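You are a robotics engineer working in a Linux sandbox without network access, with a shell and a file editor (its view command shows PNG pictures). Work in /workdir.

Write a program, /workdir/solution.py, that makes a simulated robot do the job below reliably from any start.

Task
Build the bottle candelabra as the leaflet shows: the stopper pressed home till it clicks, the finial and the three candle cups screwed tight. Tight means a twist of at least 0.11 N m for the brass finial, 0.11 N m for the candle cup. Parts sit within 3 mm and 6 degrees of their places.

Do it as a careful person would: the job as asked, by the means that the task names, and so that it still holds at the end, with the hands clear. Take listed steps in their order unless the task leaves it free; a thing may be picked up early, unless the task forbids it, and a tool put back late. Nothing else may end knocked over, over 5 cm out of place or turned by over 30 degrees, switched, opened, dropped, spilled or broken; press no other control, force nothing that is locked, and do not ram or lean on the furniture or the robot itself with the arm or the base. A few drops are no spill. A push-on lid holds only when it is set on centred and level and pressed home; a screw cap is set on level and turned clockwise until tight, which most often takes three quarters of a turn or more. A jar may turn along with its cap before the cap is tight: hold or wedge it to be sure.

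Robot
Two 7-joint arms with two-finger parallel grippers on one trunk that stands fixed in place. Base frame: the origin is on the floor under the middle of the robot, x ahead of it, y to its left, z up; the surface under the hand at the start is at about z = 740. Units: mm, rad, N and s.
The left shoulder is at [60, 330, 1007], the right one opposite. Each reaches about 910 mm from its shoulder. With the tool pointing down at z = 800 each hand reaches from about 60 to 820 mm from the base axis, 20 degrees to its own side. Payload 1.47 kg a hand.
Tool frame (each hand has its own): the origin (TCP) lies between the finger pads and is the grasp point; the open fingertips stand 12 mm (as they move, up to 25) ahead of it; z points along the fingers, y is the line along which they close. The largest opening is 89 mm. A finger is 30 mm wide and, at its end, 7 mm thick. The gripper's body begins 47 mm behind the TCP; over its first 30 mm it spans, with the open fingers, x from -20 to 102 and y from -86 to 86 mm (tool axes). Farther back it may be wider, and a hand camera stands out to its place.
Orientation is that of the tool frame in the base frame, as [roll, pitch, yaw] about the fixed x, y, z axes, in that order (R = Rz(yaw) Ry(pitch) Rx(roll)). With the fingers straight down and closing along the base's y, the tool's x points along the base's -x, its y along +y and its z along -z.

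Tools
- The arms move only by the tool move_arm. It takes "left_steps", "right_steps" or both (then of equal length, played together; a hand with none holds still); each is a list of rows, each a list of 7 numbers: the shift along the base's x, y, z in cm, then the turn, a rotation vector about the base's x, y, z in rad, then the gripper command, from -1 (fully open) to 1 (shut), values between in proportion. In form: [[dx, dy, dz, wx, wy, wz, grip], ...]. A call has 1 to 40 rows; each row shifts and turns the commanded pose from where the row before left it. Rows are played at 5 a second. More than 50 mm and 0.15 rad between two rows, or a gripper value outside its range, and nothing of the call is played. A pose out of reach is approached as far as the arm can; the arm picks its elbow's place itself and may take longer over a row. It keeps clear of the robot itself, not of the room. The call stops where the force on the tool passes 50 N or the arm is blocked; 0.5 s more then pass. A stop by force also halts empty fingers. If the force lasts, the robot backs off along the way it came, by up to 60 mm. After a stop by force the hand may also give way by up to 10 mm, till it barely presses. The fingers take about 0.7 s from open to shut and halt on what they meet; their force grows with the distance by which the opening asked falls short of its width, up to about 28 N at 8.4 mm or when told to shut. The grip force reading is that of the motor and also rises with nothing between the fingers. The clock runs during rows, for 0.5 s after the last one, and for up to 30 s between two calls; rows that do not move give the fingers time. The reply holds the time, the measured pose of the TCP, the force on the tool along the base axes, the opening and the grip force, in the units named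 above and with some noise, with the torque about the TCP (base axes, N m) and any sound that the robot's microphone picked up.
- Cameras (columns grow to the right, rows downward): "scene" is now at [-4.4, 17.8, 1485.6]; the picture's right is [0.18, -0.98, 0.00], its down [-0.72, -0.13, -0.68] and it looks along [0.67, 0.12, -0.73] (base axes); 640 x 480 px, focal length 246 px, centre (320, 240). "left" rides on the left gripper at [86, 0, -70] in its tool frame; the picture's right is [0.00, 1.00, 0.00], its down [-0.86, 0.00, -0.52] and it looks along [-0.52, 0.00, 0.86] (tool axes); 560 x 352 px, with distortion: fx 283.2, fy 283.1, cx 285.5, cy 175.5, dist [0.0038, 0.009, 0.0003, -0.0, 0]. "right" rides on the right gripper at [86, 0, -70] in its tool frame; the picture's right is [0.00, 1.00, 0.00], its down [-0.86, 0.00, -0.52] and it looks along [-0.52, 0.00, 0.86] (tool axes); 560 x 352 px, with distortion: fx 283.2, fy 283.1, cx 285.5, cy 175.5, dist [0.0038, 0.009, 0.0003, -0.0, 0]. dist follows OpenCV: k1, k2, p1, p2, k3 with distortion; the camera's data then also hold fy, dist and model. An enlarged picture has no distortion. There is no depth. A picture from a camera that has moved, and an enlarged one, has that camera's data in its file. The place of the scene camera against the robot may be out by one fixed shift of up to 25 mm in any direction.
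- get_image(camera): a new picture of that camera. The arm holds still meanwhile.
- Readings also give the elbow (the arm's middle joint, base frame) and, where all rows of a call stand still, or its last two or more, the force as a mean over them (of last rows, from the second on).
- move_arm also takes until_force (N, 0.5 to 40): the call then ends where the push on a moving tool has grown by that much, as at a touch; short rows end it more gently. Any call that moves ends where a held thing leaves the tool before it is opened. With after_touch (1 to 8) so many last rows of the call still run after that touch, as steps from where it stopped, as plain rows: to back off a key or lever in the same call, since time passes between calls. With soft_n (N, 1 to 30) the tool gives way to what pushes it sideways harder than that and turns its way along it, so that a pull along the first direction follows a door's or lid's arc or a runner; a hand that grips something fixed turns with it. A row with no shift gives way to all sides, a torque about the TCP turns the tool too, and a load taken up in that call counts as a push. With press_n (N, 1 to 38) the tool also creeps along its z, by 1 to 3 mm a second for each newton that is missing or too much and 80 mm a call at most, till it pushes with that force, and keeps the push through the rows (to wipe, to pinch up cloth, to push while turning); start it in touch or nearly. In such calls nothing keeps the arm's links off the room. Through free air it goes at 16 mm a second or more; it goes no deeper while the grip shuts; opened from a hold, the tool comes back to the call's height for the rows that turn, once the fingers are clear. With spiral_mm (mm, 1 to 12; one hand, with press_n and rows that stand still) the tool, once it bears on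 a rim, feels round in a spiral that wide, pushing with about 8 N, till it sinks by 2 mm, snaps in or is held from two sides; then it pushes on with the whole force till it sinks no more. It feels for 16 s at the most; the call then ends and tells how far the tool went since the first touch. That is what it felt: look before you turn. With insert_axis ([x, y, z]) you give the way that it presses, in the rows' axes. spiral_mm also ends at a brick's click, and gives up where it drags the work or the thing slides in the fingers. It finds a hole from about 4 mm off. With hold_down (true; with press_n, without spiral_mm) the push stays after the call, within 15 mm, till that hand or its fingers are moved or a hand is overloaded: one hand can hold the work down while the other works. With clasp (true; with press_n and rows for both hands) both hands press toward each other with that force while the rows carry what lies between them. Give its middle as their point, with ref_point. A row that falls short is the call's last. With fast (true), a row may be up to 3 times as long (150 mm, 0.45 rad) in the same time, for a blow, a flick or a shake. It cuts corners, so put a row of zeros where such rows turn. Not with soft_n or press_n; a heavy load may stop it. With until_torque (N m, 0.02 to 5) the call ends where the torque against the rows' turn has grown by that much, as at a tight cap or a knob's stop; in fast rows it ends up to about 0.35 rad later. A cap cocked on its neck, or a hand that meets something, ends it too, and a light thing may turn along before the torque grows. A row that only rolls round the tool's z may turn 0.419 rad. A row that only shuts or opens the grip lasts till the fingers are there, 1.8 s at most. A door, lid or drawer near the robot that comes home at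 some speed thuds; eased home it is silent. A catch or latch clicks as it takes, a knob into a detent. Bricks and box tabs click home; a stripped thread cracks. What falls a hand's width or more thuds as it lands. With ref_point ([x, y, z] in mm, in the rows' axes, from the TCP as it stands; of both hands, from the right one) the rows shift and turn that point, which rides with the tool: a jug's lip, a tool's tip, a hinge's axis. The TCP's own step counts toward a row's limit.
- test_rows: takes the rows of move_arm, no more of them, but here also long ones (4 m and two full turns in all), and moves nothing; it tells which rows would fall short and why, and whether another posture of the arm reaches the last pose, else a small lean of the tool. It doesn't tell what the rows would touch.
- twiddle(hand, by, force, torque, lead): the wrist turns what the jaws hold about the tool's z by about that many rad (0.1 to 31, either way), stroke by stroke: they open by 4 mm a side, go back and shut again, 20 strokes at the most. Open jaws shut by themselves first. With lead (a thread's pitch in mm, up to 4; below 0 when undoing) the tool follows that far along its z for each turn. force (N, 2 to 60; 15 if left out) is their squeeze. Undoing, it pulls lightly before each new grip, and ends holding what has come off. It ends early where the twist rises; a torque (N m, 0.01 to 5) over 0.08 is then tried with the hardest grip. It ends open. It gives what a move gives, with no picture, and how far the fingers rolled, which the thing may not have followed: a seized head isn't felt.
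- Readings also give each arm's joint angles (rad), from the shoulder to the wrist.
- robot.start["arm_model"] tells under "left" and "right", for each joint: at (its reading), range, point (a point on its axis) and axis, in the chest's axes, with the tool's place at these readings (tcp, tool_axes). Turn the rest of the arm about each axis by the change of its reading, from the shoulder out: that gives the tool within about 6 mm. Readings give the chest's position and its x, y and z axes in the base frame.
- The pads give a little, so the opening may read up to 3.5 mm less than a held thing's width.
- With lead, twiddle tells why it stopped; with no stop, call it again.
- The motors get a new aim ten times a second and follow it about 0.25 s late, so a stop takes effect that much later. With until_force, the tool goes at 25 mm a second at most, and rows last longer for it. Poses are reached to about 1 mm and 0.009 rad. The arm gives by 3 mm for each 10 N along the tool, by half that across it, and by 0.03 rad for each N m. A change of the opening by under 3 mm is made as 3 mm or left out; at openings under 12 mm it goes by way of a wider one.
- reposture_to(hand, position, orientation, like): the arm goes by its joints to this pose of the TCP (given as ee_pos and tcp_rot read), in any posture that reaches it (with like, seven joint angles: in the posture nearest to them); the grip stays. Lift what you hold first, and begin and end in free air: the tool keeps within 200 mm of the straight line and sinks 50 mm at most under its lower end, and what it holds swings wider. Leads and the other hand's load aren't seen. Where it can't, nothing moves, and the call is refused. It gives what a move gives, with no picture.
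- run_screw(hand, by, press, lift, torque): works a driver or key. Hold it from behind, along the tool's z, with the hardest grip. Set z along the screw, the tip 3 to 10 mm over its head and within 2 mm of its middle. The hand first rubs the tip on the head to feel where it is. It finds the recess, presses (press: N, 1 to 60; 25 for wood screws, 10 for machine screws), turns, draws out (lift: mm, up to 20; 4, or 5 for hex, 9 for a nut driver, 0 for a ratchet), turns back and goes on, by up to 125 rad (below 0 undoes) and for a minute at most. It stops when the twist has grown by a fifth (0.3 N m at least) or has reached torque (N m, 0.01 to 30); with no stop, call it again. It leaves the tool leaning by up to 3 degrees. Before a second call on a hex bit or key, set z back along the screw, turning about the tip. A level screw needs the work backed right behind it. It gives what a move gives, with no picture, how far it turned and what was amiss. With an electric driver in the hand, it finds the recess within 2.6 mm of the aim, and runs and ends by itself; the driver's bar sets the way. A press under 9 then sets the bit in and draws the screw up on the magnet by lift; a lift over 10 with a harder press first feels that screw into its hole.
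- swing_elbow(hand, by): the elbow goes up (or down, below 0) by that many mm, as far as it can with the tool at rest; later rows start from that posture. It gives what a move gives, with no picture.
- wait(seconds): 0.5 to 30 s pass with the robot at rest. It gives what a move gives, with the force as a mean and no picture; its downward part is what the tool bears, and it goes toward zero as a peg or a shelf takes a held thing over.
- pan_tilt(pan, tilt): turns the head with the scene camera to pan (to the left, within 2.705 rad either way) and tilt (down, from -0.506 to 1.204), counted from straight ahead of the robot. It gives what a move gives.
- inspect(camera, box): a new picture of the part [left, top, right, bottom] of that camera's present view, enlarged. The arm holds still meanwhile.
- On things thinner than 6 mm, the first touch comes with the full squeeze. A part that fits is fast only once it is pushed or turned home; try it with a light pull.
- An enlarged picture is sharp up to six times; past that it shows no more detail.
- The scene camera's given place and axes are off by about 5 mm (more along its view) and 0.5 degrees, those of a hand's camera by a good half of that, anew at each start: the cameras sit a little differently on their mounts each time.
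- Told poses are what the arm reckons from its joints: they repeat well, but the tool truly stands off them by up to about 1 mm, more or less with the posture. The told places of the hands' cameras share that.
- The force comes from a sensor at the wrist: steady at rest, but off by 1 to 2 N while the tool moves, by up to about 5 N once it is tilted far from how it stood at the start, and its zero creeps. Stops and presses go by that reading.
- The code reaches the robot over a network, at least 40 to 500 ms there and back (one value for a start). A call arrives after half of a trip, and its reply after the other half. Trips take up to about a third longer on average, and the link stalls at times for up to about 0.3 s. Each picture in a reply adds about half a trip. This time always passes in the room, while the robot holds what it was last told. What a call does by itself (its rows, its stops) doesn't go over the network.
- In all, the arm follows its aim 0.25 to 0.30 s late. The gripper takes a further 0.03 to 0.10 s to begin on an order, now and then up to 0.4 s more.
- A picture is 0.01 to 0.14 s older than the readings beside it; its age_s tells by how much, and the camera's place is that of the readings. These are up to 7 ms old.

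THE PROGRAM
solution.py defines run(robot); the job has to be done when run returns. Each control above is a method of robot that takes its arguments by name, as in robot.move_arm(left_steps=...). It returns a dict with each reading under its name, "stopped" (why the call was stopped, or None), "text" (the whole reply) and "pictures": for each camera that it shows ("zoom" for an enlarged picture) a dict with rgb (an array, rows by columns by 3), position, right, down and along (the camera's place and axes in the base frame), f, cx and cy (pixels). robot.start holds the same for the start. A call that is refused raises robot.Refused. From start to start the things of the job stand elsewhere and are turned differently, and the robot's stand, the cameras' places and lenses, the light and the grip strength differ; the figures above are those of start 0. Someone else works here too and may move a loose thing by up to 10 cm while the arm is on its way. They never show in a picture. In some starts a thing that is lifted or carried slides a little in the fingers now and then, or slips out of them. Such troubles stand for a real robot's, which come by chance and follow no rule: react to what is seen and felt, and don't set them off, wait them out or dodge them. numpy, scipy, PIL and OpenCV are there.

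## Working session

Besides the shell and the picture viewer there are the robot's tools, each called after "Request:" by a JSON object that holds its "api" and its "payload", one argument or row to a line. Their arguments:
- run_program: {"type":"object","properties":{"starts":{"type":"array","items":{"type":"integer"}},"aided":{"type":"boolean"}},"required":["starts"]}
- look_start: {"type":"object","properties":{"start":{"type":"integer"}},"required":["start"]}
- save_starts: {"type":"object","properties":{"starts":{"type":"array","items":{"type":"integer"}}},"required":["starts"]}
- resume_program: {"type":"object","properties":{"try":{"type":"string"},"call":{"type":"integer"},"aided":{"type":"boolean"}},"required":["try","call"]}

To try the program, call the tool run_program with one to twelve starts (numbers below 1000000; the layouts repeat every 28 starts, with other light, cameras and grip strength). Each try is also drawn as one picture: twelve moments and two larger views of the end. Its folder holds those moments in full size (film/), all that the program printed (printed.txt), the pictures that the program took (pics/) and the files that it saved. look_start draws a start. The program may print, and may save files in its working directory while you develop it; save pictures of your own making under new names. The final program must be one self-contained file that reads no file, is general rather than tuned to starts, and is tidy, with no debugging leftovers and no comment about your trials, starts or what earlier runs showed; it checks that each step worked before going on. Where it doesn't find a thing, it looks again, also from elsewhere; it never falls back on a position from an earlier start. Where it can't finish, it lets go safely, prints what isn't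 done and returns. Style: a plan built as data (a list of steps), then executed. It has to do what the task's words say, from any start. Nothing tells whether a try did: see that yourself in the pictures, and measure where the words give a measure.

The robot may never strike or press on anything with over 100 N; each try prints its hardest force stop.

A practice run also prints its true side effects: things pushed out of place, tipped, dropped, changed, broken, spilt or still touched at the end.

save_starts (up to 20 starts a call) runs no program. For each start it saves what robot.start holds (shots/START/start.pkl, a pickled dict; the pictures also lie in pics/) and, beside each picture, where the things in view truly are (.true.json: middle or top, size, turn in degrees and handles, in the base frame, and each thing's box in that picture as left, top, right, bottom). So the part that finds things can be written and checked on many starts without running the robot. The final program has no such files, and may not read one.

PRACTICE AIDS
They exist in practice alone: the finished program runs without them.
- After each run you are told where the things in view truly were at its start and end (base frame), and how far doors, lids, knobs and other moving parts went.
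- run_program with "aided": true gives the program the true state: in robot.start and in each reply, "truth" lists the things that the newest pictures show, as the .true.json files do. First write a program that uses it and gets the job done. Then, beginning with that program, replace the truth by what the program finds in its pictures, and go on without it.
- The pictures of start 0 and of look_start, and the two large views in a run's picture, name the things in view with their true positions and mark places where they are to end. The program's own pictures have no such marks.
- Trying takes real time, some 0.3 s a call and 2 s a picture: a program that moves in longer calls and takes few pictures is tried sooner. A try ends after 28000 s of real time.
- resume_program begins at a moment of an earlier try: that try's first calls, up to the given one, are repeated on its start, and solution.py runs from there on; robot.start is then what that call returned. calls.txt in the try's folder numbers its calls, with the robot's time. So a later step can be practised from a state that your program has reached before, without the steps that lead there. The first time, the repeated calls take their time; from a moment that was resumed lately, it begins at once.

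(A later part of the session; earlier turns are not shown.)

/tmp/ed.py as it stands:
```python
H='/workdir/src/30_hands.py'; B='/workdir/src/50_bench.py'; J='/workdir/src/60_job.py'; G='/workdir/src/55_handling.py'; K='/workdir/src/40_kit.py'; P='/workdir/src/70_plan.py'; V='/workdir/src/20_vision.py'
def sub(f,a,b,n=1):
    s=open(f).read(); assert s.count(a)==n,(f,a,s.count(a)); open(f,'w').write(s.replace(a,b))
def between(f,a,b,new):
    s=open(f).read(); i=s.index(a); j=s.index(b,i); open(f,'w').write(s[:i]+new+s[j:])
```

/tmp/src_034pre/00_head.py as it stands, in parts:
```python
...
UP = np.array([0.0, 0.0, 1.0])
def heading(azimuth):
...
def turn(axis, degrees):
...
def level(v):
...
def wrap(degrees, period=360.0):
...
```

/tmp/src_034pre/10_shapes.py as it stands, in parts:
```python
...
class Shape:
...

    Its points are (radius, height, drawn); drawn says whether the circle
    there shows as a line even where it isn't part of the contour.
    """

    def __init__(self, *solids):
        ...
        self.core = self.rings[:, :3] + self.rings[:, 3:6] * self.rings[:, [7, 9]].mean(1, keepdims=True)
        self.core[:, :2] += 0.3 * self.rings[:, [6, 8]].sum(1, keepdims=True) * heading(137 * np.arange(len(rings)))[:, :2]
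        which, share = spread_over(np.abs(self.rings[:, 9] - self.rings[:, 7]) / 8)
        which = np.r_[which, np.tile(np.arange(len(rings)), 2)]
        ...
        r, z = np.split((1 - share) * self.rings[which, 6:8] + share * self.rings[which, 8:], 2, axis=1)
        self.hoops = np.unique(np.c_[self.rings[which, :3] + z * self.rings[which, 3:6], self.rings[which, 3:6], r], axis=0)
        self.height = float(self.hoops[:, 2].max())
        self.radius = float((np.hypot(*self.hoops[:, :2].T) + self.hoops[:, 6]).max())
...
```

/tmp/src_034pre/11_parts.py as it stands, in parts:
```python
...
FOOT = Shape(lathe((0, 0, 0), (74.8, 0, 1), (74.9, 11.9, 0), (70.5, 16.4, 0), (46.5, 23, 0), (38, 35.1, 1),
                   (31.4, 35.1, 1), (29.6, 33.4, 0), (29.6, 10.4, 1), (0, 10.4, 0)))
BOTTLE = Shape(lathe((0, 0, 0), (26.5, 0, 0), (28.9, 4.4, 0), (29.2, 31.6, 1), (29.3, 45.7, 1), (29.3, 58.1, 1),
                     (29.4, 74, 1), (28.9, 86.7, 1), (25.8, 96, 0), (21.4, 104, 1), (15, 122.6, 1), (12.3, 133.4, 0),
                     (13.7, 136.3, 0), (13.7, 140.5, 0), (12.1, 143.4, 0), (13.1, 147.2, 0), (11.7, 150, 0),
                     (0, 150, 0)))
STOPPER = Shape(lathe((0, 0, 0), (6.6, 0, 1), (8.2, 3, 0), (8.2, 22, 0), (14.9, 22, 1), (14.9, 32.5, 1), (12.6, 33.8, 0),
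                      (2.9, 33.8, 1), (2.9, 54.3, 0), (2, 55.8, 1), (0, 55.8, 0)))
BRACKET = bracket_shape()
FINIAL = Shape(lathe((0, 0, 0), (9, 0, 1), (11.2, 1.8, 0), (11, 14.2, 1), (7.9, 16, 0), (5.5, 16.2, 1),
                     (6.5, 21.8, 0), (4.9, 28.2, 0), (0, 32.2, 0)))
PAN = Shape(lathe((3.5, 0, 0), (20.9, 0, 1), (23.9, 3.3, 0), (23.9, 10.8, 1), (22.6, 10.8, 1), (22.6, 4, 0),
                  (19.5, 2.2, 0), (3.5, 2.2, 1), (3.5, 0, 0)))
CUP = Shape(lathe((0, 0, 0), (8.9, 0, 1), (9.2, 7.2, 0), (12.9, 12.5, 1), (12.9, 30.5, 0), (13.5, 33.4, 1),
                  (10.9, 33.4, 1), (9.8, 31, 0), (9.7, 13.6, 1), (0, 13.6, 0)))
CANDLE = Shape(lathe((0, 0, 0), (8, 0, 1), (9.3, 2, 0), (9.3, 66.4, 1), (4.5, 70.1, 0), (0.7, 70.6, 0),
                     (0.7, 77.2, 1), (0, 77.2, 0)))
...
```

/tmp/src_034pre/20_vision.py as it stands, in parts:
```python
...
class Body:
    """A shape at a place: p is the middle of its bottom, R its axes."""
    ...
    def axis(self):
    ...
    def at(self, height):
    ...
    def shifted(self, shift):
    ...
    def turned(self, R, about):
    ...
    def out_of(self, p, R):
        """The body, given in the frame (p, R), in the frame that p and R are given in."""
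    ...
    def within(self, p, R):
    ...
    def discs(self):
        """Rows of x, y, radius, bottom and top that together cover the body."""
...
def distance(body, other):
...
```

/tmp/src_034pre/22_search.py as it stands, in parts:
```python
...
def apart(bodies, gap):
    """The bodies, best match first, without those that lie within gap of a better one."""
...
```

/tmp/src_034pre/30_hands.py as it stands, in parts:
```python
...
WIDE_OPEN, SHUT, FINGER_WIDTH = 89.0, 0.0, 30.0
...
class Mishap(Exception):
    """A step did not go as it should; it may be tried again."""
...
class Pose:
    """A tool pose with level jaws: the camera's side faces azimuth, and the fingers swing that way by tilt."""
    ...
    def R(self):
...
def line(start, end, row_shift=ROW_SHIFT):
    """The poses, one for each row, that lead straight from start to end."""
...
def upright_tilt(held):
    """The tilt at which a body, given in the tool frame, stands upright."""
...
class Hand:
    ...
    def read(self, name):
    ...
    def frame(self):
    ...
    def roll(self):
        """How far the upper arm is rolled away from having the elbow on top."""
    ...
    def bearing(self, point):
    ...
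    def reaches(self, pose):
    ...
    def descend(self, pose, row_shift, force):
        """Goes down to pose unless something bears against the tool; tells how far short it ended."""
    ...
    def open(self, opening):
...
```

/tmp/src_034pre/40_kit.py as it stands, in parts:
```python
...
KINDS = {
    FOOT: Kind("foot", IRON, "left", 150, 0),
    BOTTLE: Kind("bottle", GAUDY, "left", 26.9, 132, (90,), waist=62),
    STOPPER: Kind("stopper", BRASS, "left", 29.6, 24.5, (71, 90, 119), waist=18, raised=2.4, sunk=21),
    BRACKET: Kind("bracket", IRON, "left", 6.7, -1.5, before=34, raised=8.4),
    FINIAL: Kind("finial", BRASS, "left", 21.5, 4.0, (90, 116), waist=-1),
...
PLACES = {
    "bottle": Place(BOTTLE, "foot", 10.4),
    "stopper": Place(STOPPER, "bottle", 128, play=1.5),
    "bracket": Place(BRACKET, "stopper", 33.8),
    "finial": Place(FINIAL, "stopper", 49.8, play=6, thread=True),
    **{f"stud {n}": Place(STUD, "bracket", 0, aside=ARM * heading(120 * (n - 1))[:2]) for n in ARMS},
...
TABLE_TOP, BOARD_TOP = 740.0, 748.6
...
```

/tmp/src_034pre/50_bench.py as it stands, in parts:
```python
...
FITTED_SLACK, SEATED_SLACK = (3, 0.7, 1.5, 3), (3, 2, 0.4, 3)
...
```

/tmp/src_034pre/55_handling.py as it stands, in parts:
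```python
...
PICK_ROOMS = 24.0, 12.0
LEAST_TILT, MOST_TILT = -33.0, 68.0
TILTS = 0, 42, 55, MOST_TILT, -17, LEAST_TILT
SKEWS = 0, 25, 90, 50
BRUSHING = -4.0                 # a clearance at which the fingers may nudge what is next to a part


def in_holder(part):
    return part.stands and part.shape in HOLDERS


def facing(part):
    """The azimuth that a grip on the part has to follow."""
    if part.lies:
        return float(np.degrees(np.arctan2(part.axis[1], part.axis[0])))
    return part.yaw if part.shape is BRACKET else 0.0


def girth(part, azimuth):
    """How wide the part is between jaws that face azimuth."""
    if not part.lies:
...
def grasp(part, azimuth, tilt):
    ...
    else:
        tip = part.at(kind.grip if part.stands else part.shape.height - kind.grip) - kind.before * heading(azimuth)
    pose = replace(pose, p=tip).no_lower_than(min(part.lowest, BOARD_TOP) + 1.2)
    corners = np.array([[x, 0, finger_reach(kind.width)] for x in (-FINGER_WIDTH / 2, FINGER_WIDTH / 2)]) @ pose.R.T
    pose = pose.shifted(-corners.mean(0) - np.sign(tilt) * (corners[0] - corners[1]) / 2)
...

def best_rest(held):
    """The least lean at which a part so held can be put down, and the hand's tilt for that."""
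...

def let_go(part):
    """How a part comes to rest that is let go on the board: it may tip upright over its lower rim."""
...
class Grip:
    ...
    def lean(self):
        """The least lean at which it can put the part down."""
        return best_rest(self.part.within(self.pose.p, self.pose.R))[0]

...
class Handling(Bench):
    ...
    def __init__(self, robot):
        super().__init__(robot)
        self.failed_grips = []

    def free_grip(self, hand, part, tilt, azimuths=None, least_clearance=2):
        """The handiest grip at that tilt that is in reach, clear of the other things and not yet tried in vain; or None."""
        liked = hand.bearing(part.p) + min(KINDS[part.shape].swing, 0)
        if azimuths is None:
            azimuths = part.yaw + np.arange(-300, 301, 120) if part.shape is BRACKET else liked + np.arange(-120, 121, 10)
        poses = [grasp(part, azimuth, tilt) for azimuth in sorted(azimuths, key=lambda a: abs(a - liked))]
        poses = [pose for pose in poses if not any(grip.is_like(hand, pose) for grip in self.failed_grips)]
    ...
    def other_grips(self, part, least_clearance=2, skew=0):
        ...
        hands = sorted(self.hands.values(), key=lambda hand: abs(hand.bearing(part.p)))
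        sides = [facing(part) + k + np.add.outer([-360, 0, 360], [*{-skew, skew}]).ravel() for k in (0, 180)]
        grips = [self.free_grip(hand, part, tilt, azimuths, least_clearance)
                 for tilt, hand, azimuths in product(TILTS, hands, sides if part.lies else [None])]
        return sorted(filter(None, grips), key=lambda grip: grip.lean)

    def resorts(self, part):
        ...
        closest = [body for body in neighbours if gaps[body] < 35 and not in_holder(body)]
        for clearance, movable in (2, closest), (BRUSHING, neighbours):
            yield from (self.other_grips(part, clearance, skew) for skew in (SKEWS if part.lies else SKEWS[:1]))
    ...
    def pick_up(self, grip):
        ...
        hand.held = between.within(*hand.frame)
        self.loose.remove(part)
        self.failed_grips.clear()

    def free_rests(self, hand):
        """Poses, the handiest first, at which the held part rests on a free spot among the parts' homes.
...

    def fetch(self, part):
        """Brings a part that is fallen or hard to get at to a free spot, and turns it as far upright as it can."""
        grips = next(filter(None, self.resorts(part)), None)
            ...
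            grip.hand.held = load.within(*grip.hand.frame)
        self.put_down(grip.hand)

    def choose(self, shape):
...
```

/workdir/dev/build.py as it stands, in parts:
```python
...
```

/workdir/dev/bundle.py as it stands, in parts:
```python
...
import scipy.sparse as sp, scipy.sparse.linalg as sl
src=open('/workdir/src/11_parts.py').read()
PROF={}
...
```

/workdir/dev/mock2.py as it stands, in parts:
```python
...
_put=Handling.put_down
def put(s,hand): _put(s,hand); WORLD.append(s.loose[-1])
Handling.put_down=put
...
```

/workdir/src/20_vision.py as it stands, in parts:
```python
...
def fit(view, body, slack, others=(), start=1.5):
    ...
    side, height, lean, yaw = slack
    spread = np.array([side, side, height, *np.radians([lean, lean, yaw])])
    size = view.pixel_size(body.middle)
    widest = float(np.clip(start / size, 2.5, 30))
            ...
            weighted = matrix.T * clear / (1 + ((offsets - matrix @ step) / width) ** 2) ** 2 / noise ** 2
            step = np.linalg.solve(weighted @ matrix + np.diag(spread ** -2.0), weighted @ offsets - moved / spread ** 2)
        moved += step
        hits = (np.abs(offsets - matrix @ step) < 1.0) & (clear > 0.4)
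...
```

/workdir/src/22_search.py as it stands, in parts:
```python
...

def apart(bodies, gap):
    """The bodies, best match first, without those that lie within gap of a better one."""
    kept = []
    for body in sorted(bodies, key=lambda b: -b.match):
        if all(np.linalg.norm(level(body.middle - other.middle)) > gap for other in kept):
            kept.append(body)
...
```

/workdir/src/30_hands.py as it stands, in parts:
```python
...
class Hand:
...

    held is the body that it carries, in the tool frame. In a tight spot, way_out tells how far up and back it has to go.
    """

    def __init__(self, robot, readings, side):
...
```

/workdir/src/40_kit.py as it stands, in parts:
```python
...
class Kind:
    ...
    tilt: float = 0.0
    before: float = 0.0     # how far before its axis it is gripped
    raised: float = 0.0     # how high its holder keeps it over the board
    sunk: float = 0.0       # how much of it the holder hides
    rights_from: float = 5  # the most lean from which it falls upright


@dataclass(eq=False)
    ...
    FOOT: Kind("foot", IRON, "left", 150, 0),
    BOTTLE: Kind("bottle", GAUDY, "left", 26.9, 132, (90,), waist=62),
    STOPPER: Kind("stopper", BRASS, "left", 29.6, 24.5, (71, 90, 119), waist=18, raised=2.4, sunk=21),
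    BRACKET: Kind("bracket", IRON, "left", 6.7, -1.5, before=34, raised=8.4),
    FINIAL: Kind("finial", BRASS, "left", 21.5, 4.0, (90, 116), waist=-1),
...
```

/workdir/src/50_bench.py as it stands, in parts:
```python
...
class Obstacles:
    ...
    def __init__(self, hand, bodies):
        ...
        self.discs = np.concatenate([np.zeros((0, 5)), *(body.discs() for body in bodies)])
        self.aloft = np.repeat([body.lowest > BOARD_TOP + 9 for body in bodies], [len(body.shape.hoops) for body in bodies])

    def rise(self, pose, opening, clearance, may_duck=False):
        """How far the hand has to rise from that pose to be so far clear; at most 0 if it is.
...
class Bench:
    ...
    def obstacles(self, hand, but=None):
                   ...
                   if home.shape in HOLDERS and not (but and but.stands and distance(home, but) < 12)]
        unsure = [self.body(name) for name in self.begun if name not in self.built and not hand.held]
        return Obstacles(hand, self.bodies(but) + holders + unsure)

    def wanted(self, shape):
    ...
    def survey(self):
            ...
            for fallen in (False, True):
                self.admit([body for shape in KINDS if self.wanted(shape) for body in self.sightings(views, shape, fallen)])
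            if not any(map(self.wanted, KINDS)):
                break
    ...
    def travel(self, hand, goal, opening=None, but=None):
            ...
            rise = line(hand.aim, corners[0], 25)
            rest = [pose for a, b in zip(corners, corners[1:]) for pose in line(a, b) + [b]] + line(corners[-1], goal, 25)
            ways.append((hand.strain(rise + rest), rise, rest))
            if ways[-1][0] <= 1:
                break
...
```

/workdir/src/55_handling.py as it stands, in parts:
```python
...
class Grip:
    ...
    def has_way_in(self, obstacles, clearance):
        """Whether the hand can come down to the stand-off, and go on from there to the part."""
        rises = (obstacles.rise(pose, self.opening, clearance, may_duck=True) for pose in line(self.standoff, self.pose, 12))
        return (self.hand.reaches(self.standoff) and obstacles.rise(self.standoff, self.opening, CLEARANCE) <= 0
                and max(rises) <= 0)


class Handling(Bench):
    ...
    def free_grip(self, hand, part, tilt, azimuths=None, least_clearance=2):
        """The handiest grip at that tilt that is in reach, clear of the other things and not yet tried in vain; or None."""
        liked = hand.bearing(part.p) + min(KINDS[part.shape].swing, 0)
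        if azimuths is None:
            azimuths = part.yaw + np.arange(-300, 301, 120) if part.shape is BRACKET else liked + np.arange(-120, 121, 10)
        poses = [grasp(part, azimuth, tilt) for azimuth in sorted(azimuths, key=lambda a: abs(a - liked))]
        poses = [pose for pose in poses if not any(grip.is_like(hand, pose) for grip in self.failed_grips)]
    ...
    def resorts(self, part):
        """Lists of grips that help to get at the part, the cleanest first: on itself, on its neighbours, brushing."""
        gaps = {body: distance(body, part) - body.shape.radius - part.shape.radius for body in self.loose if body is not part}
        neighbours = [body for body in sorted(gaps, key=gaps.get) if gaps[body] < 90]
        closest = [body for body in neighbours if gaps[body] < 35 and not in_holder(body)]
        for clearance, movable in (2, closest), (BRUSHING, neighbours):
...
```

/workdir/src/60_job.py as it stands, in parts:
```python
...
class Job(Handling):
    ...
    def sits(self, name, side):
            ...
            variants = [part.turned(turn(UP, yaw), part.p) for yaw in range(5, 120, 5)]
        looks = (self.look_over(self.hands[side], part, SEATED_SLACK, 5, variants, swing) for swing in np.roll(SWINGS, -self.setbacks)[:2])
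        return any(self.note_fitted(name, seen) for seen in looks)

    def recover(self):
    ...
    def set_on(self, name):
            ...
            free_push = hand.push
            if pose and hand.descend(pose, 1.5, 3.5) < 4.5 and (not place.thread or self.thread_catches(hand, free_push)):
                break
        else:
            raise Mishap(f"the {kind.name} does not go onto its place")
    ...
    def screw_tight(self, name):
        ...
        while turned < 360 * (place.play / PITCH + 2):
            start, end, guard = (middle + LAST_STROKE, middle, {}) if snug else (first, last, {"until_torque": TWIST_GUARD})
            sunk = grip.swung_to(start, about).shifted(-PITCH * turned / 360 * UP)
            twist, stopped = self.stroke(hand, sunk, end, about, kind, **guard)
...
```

```bash
cd /workdir && python3 - <<'E'
exec(open('/tmp/ed.py').read())
sub(K,"""    rights_from: float = 5  # the most lean from which it falls upright
""","""    rights_from: float = 5  # the most lean from which it falls upright
    most_tilt: float = 68   # at which a hand can set it down
""")
sub(K,"""132, (90,), waist=62),""","""132, (90,), waist=66, rights_from=12, most_tilt=84),""")
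sub(G,"""LEAST_TILT, MOST_TILT = -33.0, 68.0
TILTS = 0, 42, 55, MOST_TILT, -17, LEAST_TILT
""","""TILTS = 0, 42, 55, 68, -17, -33
""")
between(G,"def best_rest(held):","def let_go(part):",'''def rests(held):
    """The leans at which a part so held can be put down, the least first, each with the hand's tilt for that."""
    kind, upright = KINDS[held.shape], upright_tilt(held)
    if abs(held.axis[1]) > 0.7:
        return [(90, 42.0), (90, 0.0)]
    found = []
    for lean in sorted({0, *kind.leans, *np.negative(kind.leans)}, key=abs):
        wanted = wrap(upright + lean)
        tilt = float(np.clip(wanted, min(TILTS), kind.most_tilt))
        if abs(tilt - wanted) <= (5 if lean else kind.rights_from):
            found.append((abs(lean), tilt))
    return found or [(180, float(np.clip(upright, min(TILTS), kind.most_tilt)))]


''')
sub(G,"return best_rest(self.part.within(self.pose.p, self.pose.R))[0]","return rests(self.part.within(self.pose.p, self.pose.R))[0][0]")
sub(G,"""        tip = part.at(kind.grip if part.stands else part.shape.height - kind.grip) - kind.before * heading(azimuth)
""","""        tip = part.at(kind.grip if part.stands else part.shape.height - kind.grip)
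        tip = tip + kind.on_arm * np.cos(np.radians(3 * (azimuth - part.yaw))) * heading(azimuth)
""")
sub(K,"    before: float = 0.0     # how far before its axis it is gripped\n","    on_arm: float = 0.0     # how far out on one of its three arms it is gripped\n")
sub(K,"before=34","on_arm=34")
between(G,"    def free_rests(self, hand):","    def fetch(self, part):",'''    def free_rests(self, hand, lean, tilt):
        """Poses, the handiest first, at which the held part rests on a free spot among the parts' homes.

        One that lies there should have its top toward the robot.
        """
        homes = np.array([level(home.p) for home in self.homes])
        middle = homes[[KINDS[home.shape].side == KINDS[hand.held.shape].side for home in self.homes]].mean(0)
        options = []
        for spot in np.unique([15 * np.round((a + b) / 30) for a, b in product(homes, repeat=2)], axis=0):
            for swing in range(-180, 181, 20):
                pose = Pose(spot, hand.bearing(spot) + swing, tilt)
                load = hand.held.out_of(pose.p, pose.R)
                awkward = 500 * load.axis @ heading(hand.bearing(spot)) if lean else abs(swing)
                options.append((awkward + np.linalg.norm(spot - middle), pose.shifted(level(spot - load.middle))))
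        obstacles = self.obstacles(hand)
        for _, pose in sorted(options, key=lambda option: option[0]):
            lowest = min(hand.held.out_of(pose.p, pose.R).lowest, hand.discs(pose, hand.width)[:, 3].min() - 1)
            pose = pose.shifted((BOARD_TOP - lowest) * UP)
            if hand.reaches(pose) and hand.reaches(pose.shifted(STANDOFF * UP)):
                if obstacles.rise(pose, hand.width + PICK_ROOMS[1], 15) <= 0:
                    yield pose

    def best_rest(self, hand):
        """Where to put the held part down, so that it can be picked up well again."""
        poses = [pose for rest in rests(hand.held) for pose in islice(self.free_rests(hand, *rest), 40)]
        if not poses:
            raise Mishap(f"there is no room for the {KINDS[hand.held.shape].name}")
        return next((pose for pose in poses if self.leads_on(let_go(hand.held.out_of(pose.p, pose.R)))), poses[0])

    def put_down(self, hand):
        self.park(self.other(hand))
        pose = self.best_rest(hand)
        self.approach(hand, pose.shifted(25 * UP))
        hand.descend(pose.shifted(-1 * UP), 2, 3.5)
        self.loose.append(let_go(hand.load))
        hand.open(min(hand.width + PICK_ROOMS[1], WIDE_OPEN))

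''')
sub(B,"""        unsure = [self.body(name) for name in self.begun if name not in self.built and not hand.held]
        return Obstacles(hand, self.bodies(but) + holders + unsure)
""","""        unsure = [self.body(name) for name in self.begun if name not in self.built and not hand.held]
        return Obstacles(hand, self.bodies(but) + holders + [body for body in unsure if self.stale or self.wanted(body.shape)])
""")
sub(G,"""        if azimuths is None:
            azimuths = part.yaw + np.arange(-300, 301, 120) if part.shape is BRACKET else liked + np.arange(-120, 121, 10)
""","""        if azimuths is None:
            azimuths = part.yaw + np.arange(-300, 301, 120) if part.shape is BRACKET else liked + np.arange(-120, 121, 10)
""")
E
cat > dev/abstract.py <<'E'
"""Grip and rest choices only: abstract.py KIND step n"""
import sys,os,time
kind,step,n=sys.argv[1],int(sys.argv[2]),sys.argv[3]; sys.argv[1:]=[]
exec(open('/workdir/dev/mock2.py').read())
shape=G[kind]
def world(step):
    r=M(1); job=Job(r); job.stale=False
    job.homes=[Body(sh,np.array(p,float)) for sh in home for p in home[sh] if sh is not FOOT]; job.loose=list(job.homes)
    job.anchor('foot',Body(FOOT,np.array(home[FOOT][0]))); job.built=['foot']
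    for words,action,*a in PLAN[:step+1]:
        if action is Job.set_on:
            job.loose.remove(next(b for b in job.loose if b.shape is PLACES[a[0]].shape)); job.begun.add(a[0])
            if words!=PLAN[step][0]: job.built.append(a[0])
    return job
def trial(b,verbose=False):
    job=world(step); job.loose.append(b); story=[]
    for k in range(5):
        part=min((x for x in job.loose if x.shape is shape and not any(x is h for h in job.homes)),key=lambda x:0,default=None)
        if part is None or job.usual_grip(part): return True,story
        grips=next(filter(None,job.resorts(part)),None)
        if not grips: return False,story+['no grip']
        g=grips[0]; h=g.hand; h.held=g.part.within(g.pose.p,g.pose.R); job.loose.remove(g.part); h.readings[h.side+'_width']=girth(g.part,g.pose.azimuth)
        story.append(f"{KINDS[g.part.shape].name} {h.side[0]} {g.pose.azimuth:.0f}/{g.pose.tilt:.0f}")
        try: pose=job.best_rest(h)
        except Mishap as e: return False,story+[str(e)]
        new=let_go(h.held.out_of(pose.p,pose.R)); job.loose.append(new); h.held=None
        story[-1]+=f" > {f_(new.middle[:2],0)} {pose.azimuth:.0f}/{pose.tilt:.0f} lean {new.lean:.0f}"
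    return False,story
if n.isdigit():
    rng=np.random.default_rng(int(os.environ.get('SEED',0))); poses=resting_poses(shape,True); job=world(step); bad=0; t0=time.time(); lens=[]
    others=job.bodies()+HOLD; src=np.array(home[shape][0][:2]); dst=job.body(PLAN[step][2]).p[:2]
    for i in range(int(n)):
        while True:
            b=poses[rng.integers(len(poses))]
            b=b.shifted(np.r_[np.clip(src+rng.random()*(dst-src)+rng.normal(0,50,2),(510,-270),(790,400)),0]-level(b.middle))
            if b.lies and abs(b.lean-90)<1 and shape is STOPPER: b=b.turned(turn(b.R[:,1],2),b.middle)
            d=b.discs()
            if all((cdist(d[:,:2],(e:=o.discs())[:,:2])-d[:,2:3]-e[:,2]+1000*(e[:,3]>d[:,4:5])).min()>0 for o in others): break
        ok,story=trial(b); bad+=not ok; lens.append(len(story))
        if not ok or VERB: print('OK ' if ok else 'BAD',f_(b.middle[:2],0),f'lean {b.lean:.0f} facing {facing(b):.0f}',story,flush=True)
    print(kind,'bad',bad,'of',n,'fetches',np.bincount(lens),f'{time.time()-t0:.0f}s')
E
(V=1 timeout 550 python3 dev/abstract.py BOTTLE 2 16 > /tmp/a.txt 2>&1 & V=1 timeout 550 python3 dev/abstract.py BRACKET 5 16 > /tmp/b.txt 2>&1; wait); cut -c1-250 /tmp/a.txt /tmp/b.txt
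```

```text
Traceback (most recent call last):
  File "/workdir/dev/abstract.py", line 30, in <module>
    rng=np.random.default_rng(int(os.environ.get('SEED',0))); poses=resting_poses(shape,True); job=world(step); bad=0; t0=time.time(); lens=[]
                                                                                                   ~~~~~^^^^^^
  File "/workdir/dev/abstract.py", line 10, in world
    for words,action,*a in PLAN[:step+1]:
                                 ~~~~^~
TypeError: unsupported operand type(s) for +: 'function' and 'int'
Traceback (most recent call last):
  File "/workdir/dev/abstract.py", line 30, in <module>
    rng=np.random.default_rng(int(os.environ.get('SEED',0))); poses=resting_poses(shape,True); job=world(step); bad=0; t0=time.time(); lens=[]
                                                                                                   ~~~~~^^^^^^
  File "/workdir/dev/abstract.py", line 10, in world
    for words,action,*a in PLAN[:step+1]:
                                 ~~~~^~
TypeError: unsupported operand type(s) for +: 'function' and 'int'
```

```bash
cd /workdir && sed -i 's/\bstep\b/STEP/g; s/kind,STEP,n=/KIND,STEP,NUM=/; s/G\[kind\]/G[KIND]/; s/n\.isdigit/NUM.isdigit/; s/range(int(n))/range(int(NUM))/; s/print(kind,.bad.,bad,.of.,n,/print(KIND,"bad",bad,"of",NUM,/' dev/abstract.py && (V=1 timeout 550 python3 dev/abstract.py BOTTLE 2 16 > /tmp/a.txt 2>&1 & V=1 timeout 550 python3 dev/abstract.py BRACKET 5 16 > /tmp/b.txt 2>&1; wait); cut -c1-250 /tmp/a.txt /tmp/b.txt
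```

```text
OK  735 177 lean 90 facing -60 ['bottle l -60/0 > 570 75 -27/84 lean 0']
OK  790 268 lean 90 facing -165 ['bottle l 15/55 > 705 210 -91/-33 lean 0']
OK  690 247 lean 90 facing -150 ['bottle l -150/0 > 570 75 -27/84 lean 0']
OK  726 231 lean 90 facing -150 ['bottle l -150/0 > 570 75 -27/84 lean 0']
OK  772 156 lean 90 facing 135 ['bottle l -45/55 > 705 210 -91/-33 lean 0']
OK  760 201 lean 90 facing -150 ['bottle l -150/0 > 570 75 -27/84 lean 0']
BAD 766 151 lean 90 facing 150 ['bottle l -30/42', 'there is no room for the bottle']
OK  790 170 lean 90 facing 165 ['bottle l -15/55 > 705 210 -91/-33 lean 0']
OK  708 230 lean 90 facing 165 ['bottle l -15/55 > 705 210 -91/-33 lean 0']
OK  790 115 lean 90 facing 120 ['bottle l -60/55 > 705 210 -91/-33 lean 0']
OK  770 216 lean 90 facing -150 ['bottle l 30/55 > 705 210 -91/-33 lean 0']
OK  765 262 lean 90 facing 165 ['bottle l -15/0 > 705 210 29/0 lean 90', 'bottle l -151/0 > 570 75 -27/84 lean 0']
OK  700 191 lean 90 facing -165 ['bottle l -165/0 > 570 75 -27/84 lean 0']
OK  666 180 lean 90 facing -165 ['bottle l -165/0 > 570 75 -27/84 lean 0']
OK  734 171 lean 90 facing 165 ['bottle l -15/0 > 705 210 29/0 lean 90', 'bottle l -151/0 > 570 75 -27/84 lean 0']
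OK  707 203 lean 90 facing -150 ['bottle l -150/0 > 570 75 -27/84 lean 0']
BOTTLE bad 1 of 16 fetches [ 0 13  3] 125s
OK  688 254 lean 0 facing 102 []
OK  529 303 lean 0 facing 84 []
OK  709 235 lean 0 facing 84 []
OK  677 293 lean 0 facing 78 []
OK  658 235 lean 0 facing 42 []
OK  752 349 lean 0 facing 66 []
OK  583 320 lean 0 facing 96 []
OK  603 303 lean 0 facing 54 []
OK  694 284 lean 0 facing 72 []
OK  714 249 lean 0 facing 48 []
OK  724 290 lean 0 facing 78 []
OK  717 270 lean 0 facing 72 []
OK  728 213 lean 0 facing 54 []
OK  747 246 lean 0 facing 54 []
OK  741 277 lean 0 facing 18 []
OK  682 236 lean 0 facing 90 []
BRACKET bad 0 of 16 fetches [16] 1s
```

```bash
cd /workdir && python3 - <<'E'
exec(open('/tmp/ed.py').read())
sub(G,"""        self.failed_grips = []

""","""        self.failed_grips, self.last_grip = [], None

""")
sub(G,"""        self.loose.remove(part)
        self.failed_grips.clear()
""","""        self.loose.remove(part)
        self.failed_grips, self.last_grip = [], replace(grip, pose=pose)
""")
sub(G,'''        """Where to put the held part down, so that it can be picked up well again."""''','''        """Where to put the held part down so that it can be picked up well; with no room, back where it was."""''')
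sub(G,"""            raise Mishap(f"there is no room for the {KINDS[hand.held.shape].name}")
""","""            self.failed_grips.append(self.last_grip)
            return self.last_grip.pose
""")
sub('dev/abstract.py',"g=grips[0]; h=g.hand;","g=job.last_grip=grips[0]; job.failed_grips=[]; h=g.hand;")
E
(timeout 570 sh -c "python3 dev/abstract.py BRACKET 5 150; python3 dev/abstract.py BOTTLE 2 8; python3 dev/abstract.py FINIAL 6 30" > /tmp/a.txt 2>&1 & timeout 570 python3 dev/abstract.py STOPPER 3 50 > /tmp/b.txt 2>&1; wait); cut -c1-300 /tmp/a.txt /tmp/b.txt
```

```text
BAD 790 169 lean 0 facing 66 ['no grip']
BAD 766 182 lean 0 facing 60 ['no grip']
BAD 747 167 lean 0 facing 54 ['finial l -58/0 > 675 270 -26/0 lean 0', 'finial l -43/0 > 675 270 -26/0 lean 0', 'finial l -43/0 > 675 270 -26/0 lean 0', 'finial l -43/0 > 675 270 -26/0 lean 0', 'finial l -43/0 > 675 270 -26/0 lean 0']
BRACKET bad 3 of 150 fetches [144   4   1   0   0   1] 69s
BOTTLE bad 0 of 8 fetches [0 7 1] 84s
BAD 563 108 lean 116 facing 180 ['finial l -180/0 > 705 210 -171/0 lean 116', 'finial l -171/0 > 615 255 -168/0 lean 116', 'finial l -168/0 > 615 255 -168/0 lean 116', 'finial l -168/0 > 615 255 -168/0 lean 116', 'finial l -168/0 > 615 255 -168/0 lean 116']
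BAD 577 64 lean 90 facing 75 ['finial r 75/42 > 570 75 -42/16 lean 116', 'finial l -42/0 > 615 255 -168/0 lean 116', 'finial l -168/0 > 615 255 -168/0 lean 116', 'finial l -168/0 > 615 255 -168/0 lean 116', 'finial l -168/0 > 615 255 -168/0 lean 116']
BAD 694 210 lean 116 facing 60 ['finial l 60/0 > 705 210 -171/0 lean 116', 'finial l -171/0 > 615 255 -168/0 lean 116', 'finial l -168/0 > 615 255 -168/0 lean 116', 'finial l -168/0 > 615 255 -168/0 lean 116', 'finial l -168/0 > 615 255 -168/0 lean 116']
BAD 751 133 lean 71 facing -60 ['no grip']
BAD 770 114 lean 92 facing -105 ['no grip']
```

```bash
cd /workdir && python3 - <<'E'
exec(open('/tmp/ed.py').read())
sub(G,"""        poses = [pose for rest in rests(hand.held) for pose in islice(self.free_rests(hand, *rest), 40)]
""","""        poses = next(filter(None, (list(islice(self.free_rests(hand, *rest), 40)) for rest in rests(hand.held))), None)
""")
between(G,"        sides = [facing(part) + k","        return sorted(filter(None, grips)",'''        if part.lies:
            sides = [facing(part) + k + np.add.outer([-360, 0, 360], [*{-skew, skew}]).ravel() for k in (0, 180)]
        else:
            sides = [part.yaw + np.arange(-360, 361, 60) if part.shape is BRACKET else None]
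        grips = [self.free_grip(hand, part, tilt, azimuths, least_clearance)
                 for tilt, hand, azimuths in product(TILTS, hands, sides)]
''')
E
(timeout 570 sh -c "python3 dev/abstract.py BRACKET 5 150; python3 dev/abstract.py FINIAL 6 30" > /tmp/a.txt 2>&1 & timeout 570 sh -c "python3 dev/abstract.py CUP 12 25;python3 dev/abstract.py CANDLE 19 25" > /tmp/b.txt 2>&1; wait); cut -c1-300 /tmp/a.txt /tmp/b.txt
```

```text
BRACKET bad 0 of 150 fetches [144   6] 40s
FINIAL bad 0 of 30 fetches [ 0  2 16 10  2] 404s
BAD 790 29 lean 74 facing 0 ['no grip']
BAD 790 65 lean 88 facing -120 ['no grip']
BAD 790 65 lean 88 facing 120 ['no grip']
CUP bad 3 of 25 fetches [ 0 10 13  2] 172s
BAD 679 -30 lean 90 facing -15 ['no grip']
BAD 790 44 lean 90 facing -165 ['no grip']
BAD 790 65 lean 90 facing 105 ['no grip']
BAD 750 -37 lean 90 facing -15 ['no grip']
BAD 790 -100 lean 90 facing 135 ['candle r 36/0 > 645 -150 17/0 lean 0', 'no grip']
BAD 790 -19 lean 90 facing 150 ['no grip']
BAD 779 17 lean 90 facing 15 ['no grip']
BAD 780 33 lean 90 facing -135 ['no grip']
BAD 790 65 lean 90 facing 45 ['no grip']
BAD 781 51 lean 90 facing -135 ['no grip']
CANDLE bad 10 of 25 fetches [ 0 13 12] 106s
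```

```bash
cd /workdir && grep -n -B2 "held thing left" runs/*/log.txt | sed 's/||.*//' | sed -E 's/ (e|F|T)=\[[^]]*\]//g' | cut -c1-260 | grep -v "^--" | tail -70
```

```text
runs/021_start6/log.txt-102-[172.8] by r p=[ 640.9 -218.3  805.9] w=26.0  | candle cup [647.0, -215.0, 780.0] d=[  6.1   3.3 -25.9] yaw=0.0 tilt=0
runs/021_start6/log.txt-103-[173.9] by r p=[ 641.5 -218.4  841.2] w=26.0  | candle cup [647.0, -215.0, 815.0] d=[  5.5   3.4 -26.2] yaw=0.0 tilt=0
runs/021_start6/log.txt:104:[175.5] to r p=[ 641.3 -218.6  983.1] w=0.0 stopped in row 4 (right hand): the held thing left the tool; the commanded pose is now the measured one heard: thud
runs/030_start12/log.txt-143-#119 [294] _play l1 p=[627.2 346.3 779.2] az=-59.7/-60 t=-0.3 w=6.8   
runs/030_start12/log.txt-144-   DROP after row 8 of 12 at [644.0 191.1 932.4]
runs/030_start12/log.txt:145:#120 [297] _play l11 p=[632.1 304.9 850.1] az=-59.7/-60 t=-0.3 w=0.0 row 5 (left hand): the held thing left the tool; the commanded pose is now the   | true [645 315] z[756 794] yaw -89.0 tilt 0 
runs/032_start16/log.txt-98-#84 [146] pick_up l1 p=[627.4 345.1 779.9] az=-59.9/-60 t=-0.3 w=6.9   
runs/032_start16/log.txt-99-#85 [147] back_out l3 p=[627.1 345.2 829.3] az=-59.9/-60 t=-0.4 w=6.9   
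runs/032_start16/log.txt:100:#86 [149] travel l12 p=[650.0 137.4 984.3] az=-59.9/-60 t=-0.1 w=0.0 row 8 (left hand): the held thing left the tool; the commanded pose is now the   
runs/033_start19/log.txt-345-#310 [719] _play r3 p=[837.9 -36.7 818.7] az=30.5/31 t=42.0 w=46.7   | true [842 -35] z[789 800] yaw -177.0 tilt 180 
runs/033_start19/log.txt-346-   L53 fetch PAN m=0.99 p=[841.8 -34.4 799.3] d=[-0.1 0.2 -0.1] lean=179.4 yaw=-179.6 tool=[-9.7 0.0 17.4] | true [842 -35] z[790 801] yaw -177.0 tilt 180
runs/033_start19/log.txt:347:#312 [726] _play r25 p=[566.8 -146.8 823.2] az=-40.6/-41 t=42.6 w=0.0 row 24 (right hand): the held thing left the tool; the commanded pose is now th  | true [584 -147] z[749 760] yaw 67.0 tilt 180 
runs/033_start19/log.txt-1081-#1036 [2497] _play r19 p=[598.9 6.2 776.5] az=72.4/72 t=42.0 w=88.7   
runs/033_start19/log.txt-1082-   L179 pick_up CANDLE m=0.93 p=[621.6 -22.5 756.4] d=[-0.1 -0.5 -0.4] lean=89.0 yaw=123.6 tool=[-28.7 30.3 1.2] | true [603 7] z[746 771] yaw -148.0 tilt 90
runs/033_start19/log.txt:1083:#1038 [2499] _play r1 p=[599.9 4.7 778.0] az=72.6/72 t=41.9 w=18.8 row 1 (right hand): the held thing left the tool; the commanded pose is now the  
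runs/033_start19/log.txt:1084:   MISHAP the right hand did not get there: stopped in row 1 (right hand): the held thing left the tool; the commanded pose is now the measured one
runs/034_start24/log.txt-35-   L2 pick_up BOTTLE m=0.87 p=[710.1 210.3 748.7] d=[-0.0 0.0 -0.1] lean=0.1 yaw=-0.0 tool=[-0.4 -0.7 156.5] | true [710 210] z[749 899] yaw 0.0 tilt 0
runs/034_start24/log.txt-36-#27 [64] _play l1 p=[710.7 209.9 905.6] az=-47.4/-48 t=0.0 w=26.4   
runs/034_start24/log.txt:37:#28 [66] _play l3 p=[710.5 210.2 955.8] az=-47.4/-48 t=0.1 w=0.0 row 3 (left hand): the held thing left the tool; the commanded pose is now the   | true [706 208] z[749 899] yaw -3.0 tilt 0 
```

```bash
cd /workdir && python3 dev/build.py && awk 'length>120{print FILENAME":"FNR": "length}' src/*.py; python3 - <<'E'
import ast,collections
t=ast.parse(open('/workdir/solution.py').read())
defs=collections.Counter(); uses=collections.Counter()
for n in ast.walk(t):
    if isinstance(n,(ast.FunctionDef,ast.ClassDef)): defs[n.name]+=1
    elif isinstance(n,ast.Name): (defs if isinstance(n.ctx,ast.Store) else uses)[n.id]+=1
    elif isinstance(n,ast.Attribute): (defs if isinstance(n.ctx,ast.Store) else uses)[n.attr]+=1
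    elif isinstance(n,ast.alias): defs[n.asname or n.name]+=1
print([d for d in defs if not uses[d]])
for f in ast.walk(t):
    if isinstance(f,ast.FunctionDef):
        names=[n for n in ast.walk(f) if isinstance(n,ast.Name)]
        loads={n.id for n in names if isinstance(n.ctx,ast.Load)}
        un={n.id for n in names if isinstance(n.ctx,ast.Store)}|{a.arg for a in f.args.args}
        un-=loads|{'_','self'}
        if un: print(f.name,un)
E
wc solution.py
```

```text
src/10_shapes.py:22: 123
src/10_shapes.py:27: 124
src/11_parts.py:21: 121
src/20_vision.py:208: 121
src/30_hands.py:83: 121
src/50_bench.py:72: 124
src/50_bench.py:129: 127
src/50_bench.py:199: 124
src/50_bench.py:254: 122
src/55_handling.py:103: 125
src/55_handling.py:116: 124
src/55_handling.py:119: 122
src/55_handling.py:152: 126
src/60_job.py:85: 139
src/60_job.py:107: 122
src/60_job.py:183: 124
['run', '_']
 1672  9677 79227 solution.py
```

```bash
cd /workdir && python3 - <<'E'
exec(open('/tmp/ed.py').read())
S='/workdir/src/10_shapes.py'; PA='/workdir/src/11_parts.py'
sub(S,"""        self.core[:, :2] += 0.3 * self.rings[:, [6, 8]].sum(1, keepdims=True) * heading(137 * np.arange(len(rings)))[:, :2]
""","""        self.core += 0.3 * self.rings[:, [6, 8]].sum(1, keepdims=True) * heading(137 * np.arange(len(rings)))
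""")
sub(S,"""        self.hoops = np.unique(np.c_[self.rings[which, :3] + z * self.rings[which, 3:6], self.rings[which, 3:6], r], axis=0)
""","""        origins, axes = self.rings[which, :3], self.rings[which, 3:6]
        self.hoops = np.unique(np.c_[origins + z * axes, axes, r], axis=0)
""")
sub(S,"""    there shows as a line even where it isn't part of the contour.
""","""    there shows as a line even where it isn't part of the contour.
    core holds points inside the shape, hoops the circles (centre, axis, radius) that cover it.
""")
sub(PA,"""(14.9, 32.5, 1), (12.6, 33.8, 0),
                      (2.9, 33.8, 1),""","""(14.9, 32.5, 1),
                      (12.6, 33.8, 0), (2.9, 33.8, 1),""")
sub(V,"""            step = np.linalg.solve(weighted @ matrix + np.diag(spread ** -2.0), weighted @ offsets - moved / spread ** 2)
""","""            step = np.linalg.solve(weighted @ matrix + stiffness, weighted @ offsets - stiffness @ moved)
""")
sub(V,"""    spread = np.array([side, side, height, *np.radians([lean, lean, yaw])])
""","""    stiffness = np.diag(np.array([side, side, height, *np.radians([lean, lean, yaw])]) ** -2.0)
""")
sub(H,"""    held is the body that it carries, in the tool frame. In a tight spot, way_out tells how far up and back it has to go.
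""","""    held is the body that it carries, in the tool frame.
    In a tight spot, way_out tells how far up and back it has to go.
""")
sub(B,"""        self.aloft = np.repeat([body.lowest > BOARD_TOP + 9 for body in bodies], [len(body.shape.hoops) for body in bodies])
""","""        self.aloft = np.repeat([body.lowest > BOARD_TOP + 9 for body in bodies],
                               [len(body.shape.hoops) for body in bodies])
""")
sub(B,"""        return Obstacles(hand, self.bodies(but) + holders + [body for body in unsure if self.stale or self.wanted(body.shape)])
""","""        unsure = [body for body in unsure if self.stale or self.wanted(body.shape)]
        return Obstacles(hand, self.bodies(but) + holders + unsure)
""")
sub(B,"""                self.admit([body for shape in KINDS if self.wanted(shape) for body in self.sightings(views, shape, fallen)])
""","""                missing = filter(self.wanted, KINDS)
                self.admit([body for shape in missing for body in self.sightings(views, shape, fallen)])
""")
sub(B,"""            rest = [pose for a, b in zip(corners, corners[1:]) for pose in line(a, b) + [b]] + line(corners[-1], goal, 25)
""","""            rest = [pose for a, b in zip(corners, corners[1:]) for pose in line(a, b) + [b]]
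            rest += line(corners[-1], goal, 25)
""")
sub(G,"""        rises = (obstacles.rise(pose, self.opening, clearance, may_duck=True) for pose in line(self.standoff, self.pose, 12))
        return (self.hand.reaches(self.standoff) and obstacles.rise(self.standoff, self.opening, CLEARANCE) <= 0
                and max(rises) <= 0)
""","""        way = line(self.standoff, self.pose, 12)
        return (self.hand.reaches(self.standoff) and obstacles.rise(self.standoff, self.opening, CLEARANCE) <= 0
                and all(obstacles.rise(pose, self.opening, clearance, may_duck=True) <= 0 for pose in way))
""")
sub(G,'''        """The handiest grip at that tilt that is in reach, clear of the other things and not yet tried in vain; or None."""
        liked = hand.bearing(part.p) + min(KINDS[part.shape].swing, 0)
        if azimuths is None:
            azimuths = part.yaw + np.arange(-300, 301, 120) if part.shape is BRACKET else liked + np.arange(-120, 121, 10)
''','''        """The handiest grip at that tilt that is in reach, clear of other things and not yet tried in vain; or None."""
        liked = hand.bearing(part.p) + min(KINDS[part.shape].swing, 0)
        if azimuths is None and part.shape is BRACKET:
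            azimuths = part.yaw + np.arange(-300, 301, 120)
        elif azimuths is None:
            azimuths = liked + np.arange(-120, 121, 10)
''')
sub(G,"""        gaps = {body: distance(body, part) - body.shape.radius - part.shape.radius for body in self.loose if body is not part}
""","""        gaps = {body: distance(body, part) - body.shape.radius - part.shape.radius
                for body in self.loose if body is not part}
""")
sub(J,"""        looks = (self.look_over(self.hands[side], part, SEATED_SLACK, 5, variants, swing) for swing in np.roll(SWINGS, -self.setbacks)[:2])
        return any(self.note_fitted(name, seen) for seen in looks)
""","""        return any(self.note_fitted(name, self.look_over(self.hands[side], part, SEATED_SLACK, 5, variants, swing))
                   for swing in np.roll(SWINGS, -self.setbacks)[:2])
""")
sub(J,"""            if pose and hand.descend(pose, 1.5, 3.5) < 4.5 and (not place.thread or self.thread_catches(hand, free_push)):
                break
""","""            down = pose and hand.descend(pose, 1.5, 3.5) < 4.5
            if down and (not place.thread or self.thread_catches(hand, free_push)):
                break
""")
sub(J,"""            start, end, guard = (middle + LAST_STROKE, middle, {}) if snug else (first, last, {"until_torque": TWIST_GUARD})
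""","""            start, end = (middle + LAST_STROKE, middle) if snug else (first, last)
            guard = {} if snug else {"until_torque": TWIST_GUARD}
""")
E
awk 'length>120{print FILENAME":"FNR": "length}' src/*.py; (T=.1 timeout 570 python3 dev/mock2.py 1 2 3 > /tmp/a.txt 2>&1 & timeout 570 sh -c "python3 dev/abstract.py PAN 9 30;python3 dev/abstract.py PAN 11 30" > /tmp/b.txt 2>&1; wait); cut -c1-300 /tmp/a.txt /tmp/b.txt
```

```text
1 The candelabra is built. time 1119 calls 384 {'elbow': -477.63, 'repost': 18.0, 'q1': 1.4, 'low': 1023.17, 'swing': 8.0}
2 The candelabra is built. time 1074 calls 372 {'elbow': -439.27, 'repost': 12.0, 'q1': 1.42, 'low': 1023.15, 'swing': 9.0}
3 The candelabra is built. time 1155 calls 396 {'elbow': -459.01, 'repost': 19.0, 'q1': 1.41, 'low': 1023.25, 'swing': 11.0}
BAD 790 66 lean 0 facing 0 ['no grip']
BAD 790 65 lean 0 facing 0 ['no grip']
PAN bad 2 of 30 fetches [ 6 17  7] 146s
BAD 672 -36 lean 0 facing 0 ['cup r 53/0 > 615 -75 25/0 lean 0', 'cup r 25/0 > 615 -75 25/0 lean 0', 'cup r 25/0 > 615 -75 25/0 lean 0', 'cup r 25/0 > 615 -75 25/0 lean 0', 'cup r 25/0 > 615 -75 25/0 lean 0']
PAN bad 1 of 30 fetches [12 16  0  1  0  1] 111s
```

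```bash
cd /workdir && python3 - <<'E'
exec(open('/tmp/ed.py').read())
sub(G,"""BRUSHING = -4.0                 # a clearance at which the fingers may nudge what is next to a part
""","""BRUSHING = -4.0                 # a clearance at which the fingers may nudge what is next to a part
CLOSE, NEAR = 35.0, 90.0        # gaps within which a neighbour may be in the hand's way


def gap(body, other):
    return distance(body, other) - body.shape.radius - other.shape.radius
""")
between(G,"        gaps = {body: distance","        for clearance, movable in",'''        neighbours = [body for body in self.loose if body is not part and gap(body, part) < NEAR]
        neighbours.sort(key=lambda body: gap(body, part))
        closest = [body for body in neighbours if gap(body, part) < CLOSE and not in_holder(body)]
''')
between(G,"    def best_rest(self, hand):","    def fetch(self, part):",'''    def best_rest(self, hand, away_from):
        """Where to put the held part down so that it can be picked up well; with no room, back where it was."""
        for rest in rests(hand.held):
            options = ((pose, let_go(hand.held.out_of(pose.p, pose.R))) for pose in self.free_rests(hand, *rest))
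            options = (option for option in options if all(gap(option[1], body) > NEAR for body in away_from))
            if options := list(islice(options, 40)):
                return next((pose for pose, part in options if self.leads_on(part)), options[0][0])
        self.failed_grips.append(self.last_grip)
        return self.last_grip.pose

    def put_down(self, hand, away_from=()):
        self.park(self.other(hand))
        pose = self.best_rest(hand, away_from)
        self.approach(hand, pose.shifted(25 * UP))
        hand.descend(pose.shifted(-1 * UP), 2, 3.5)
        self.loose.append(let_go(hand.load))
        hand.open(min(hand.width + PICK_ROOMS[1], WIDE_OPEN))

''')
sub(G,'''        """Brings a part that is fallen or hard to get at to a free spot, and turns it as far upright as it can."""''',
'''        """Brings a part that is fallen or hard to get at to a free spot, as far upright as it can be turned.

        If it can't be gripped, a neighbour is moved out of the way instead.
        """''')
sub(G,"        self.put_down(grip.hand)\n","        self.put_down(grip.hand, away_from=[] if grip.part is part else [part])\n")
sub(V,"def apart(bodies, gap):\n    \"\"\"The bodies, best match first, without those that lie within gap of a better one.\"\"\"","def apart(bodies, least):\n    \"\"\"The bodies, best match first, without those that lie nearer than least to a better one.\"\"\"")
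sub(V,"other.middle)) > gap for","other.middle)) > least for")
sub('dev/abstract.py',"job.best_rest(h)","job.best_rest(h,[] if g.part is part else [part])")
sub('dev/abstract.py',"part=min((x for x in job.loose if x.shape is shape and not any(x is h for h in job.homes)),key=lambda x:0,default=None)","part=b")
sub('dev/abstract.py',"h.held=None\n","h.held=None; b=new if g.part is part else b\n")
sub('dev/mock2.py',"def put(s,hand): _put(s,hand);","def put(s,hand,**k): _put(s,hand,**k);")
E
awk 'length>120{print FILENAME":"FNR": "length}' src/*.py; (timeout 570 sh -c "SEED=3 python3 dev/abstract.py CUP 16 30;SEED=3 python3 dev/abstract.py CANDLE 20 30" > /tmp/a.txt 2>&1 & timeout 570 sh -c "python3 dev/abstract.py PAN 11 30;SEED=1 python3 dev/abstract.py PAN 10 60" > /tmp/b.txt 2>&1; wait); cut -c1-300 /tmp/a.txt /tmp/b.txt
```

```text
Traceback (most recent call last):
  File "/workdir/dev/abstract.py", line 39, in <module>
    ok,story=trial(b); bad+=not ok; lens.append(len(story))
             ~~~~~^^^
  File "/workdir/dev/abstract.py", line 24, in trial
    try: pose=job.best_rest(h)
              ~~~~~~~~~~~~~^^^
TypeError: Handling.best_rest() missing 1 required positional argument: 'away_from'
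BAD 790 87 lean 90 facing 75 ['no grip']
Traceback (most recent call last):
  File "/workdir/dev/abstract.py", line 39, in <module>
    ok,story=trial(b); bad+=not ok; lens.append(len(story))
             ~~~~~^^^
  File "/workdir/dev/abstract.py", line 24, in trial
    try: pose=job.best_rest(h)
              ~~~~~~~~~~~~~^^^
TypeError: Handling.best_rest() missing 1 required positional argument: 'away_from'
Traceback (most recent call last):
  File "/workdir/dev/abstract.py", line 39, in <module>
    ok,story=trial(b); bad+=not ok; lens.append(len(story))
             ~~~~~^^^
  File "/workdir/dev/abstract.py", line 24, in trial
    try: pose=job.best_rest(h)
              ~~~~~~~~~~~~~^^^
TypeError: Handling.best_rest() missing 1 required positional argument: 'away_from'
Traceback (most recent call last):
  File "/workdir/dev/abstract.py", line 39, in <module>
    ok,story=trial(b); bad+=not ok; lens.append(len(story))
             ~~~~~^^^
  File "/workdir/dev/abstract.py", line 24, in trial
    try: pose=job.best_rest(h)
              ~~~~~~~~~~~~~^^^
TypeError: Handling.best_rest() missing 1 required positional argument: 'away_from'Traceback (most recent call last):
  File "<stdin>", line 39, in <module>
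  File "<string>", line 3, in sub
AssertionError: ('/workdir/src/20_vision.py', 'def apart(bodies, gap):\n    """The bodies, best match first, without those that lie within gap of a better one."""', 0)
```

```bash
cd /workdir && python3 - <<'E'
exec(open('/tmp/ed.py').read())
V2='/workdir/src/22_search.py'
sub(V2,"def apart(bodies, gap):\n    \"\"\"The bodies, best match first, without those that lie within gap of a better one.\"\"\"","def apart(bodies, least):\n    \"\"\"The bodies, best match first, without those that lie nearer than least to a better one.\"\"\"")
sub(V2,"other.middle)) > gap for","other.middle)) > least for")
sub('dev/abstract.py',"job.best_rest(h)","job.best_rest(h,[] if g.part is part else [part])")
sub('dev/abstract.py',"part=min((x for x in job.loose if x.shape is shape and not any(x is h for h in job.homes)),key=lambda x:0,default=None)","part=b")
sub('dev/abstract.py',"h.held=None\n","h.held=None; b=new if g.part is part else b\n")
sub('dev/mock2.py',"def put(s,hand): _put(s,hand);","def put(s,hand,**k): _put(s,hand,**k);")
E
awk 'length>120{print FILENAME":"FNR": "length}' src/*.py; (timeout 570 sh -c "SEED=3 python3 dev/abstract.py CUP 16 30;SEED=3 python3 dev/abstract.py CANDLE 20 30" > /tmp/a.txt 2>&1 & timeout 570 sh -c "python3 dev/abstract.py PAN 11 30;SEED=1 python3 dev/abstract.py PAN 10 60" > /tmp/b.txt 2>&1; wait); cut -c1-300 /tmp/a.txt /tmp/b.txt
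```

```text
CUP bad 0 of 30 fetches [ 1  9 19  1] 139s
BAD 790 87 lean 90 facing 75 ['no grip']
BAD 734 -36 lean 90 facing -30 ['no grip']
BAD 790 -60 lean 90 facing -45 ['no grip']
BAD 700 -34 lean 90 facing 180 ['no grip']
BAD 712 -26 lean 90 facing 0 ['no grip']
CANDLE bad 5 of 30 fetches [ 0 12 18] 152s
PAN bad 0 of 30 fetches [12 16  1  1] 100s
BAD 776 23 lean 180 facing 0 ['candle r 61/42 > 570 -150 19/42 lean 0', 'no grip']
PAN bad 1 of 60 fetches [27 29  4] 163s
```

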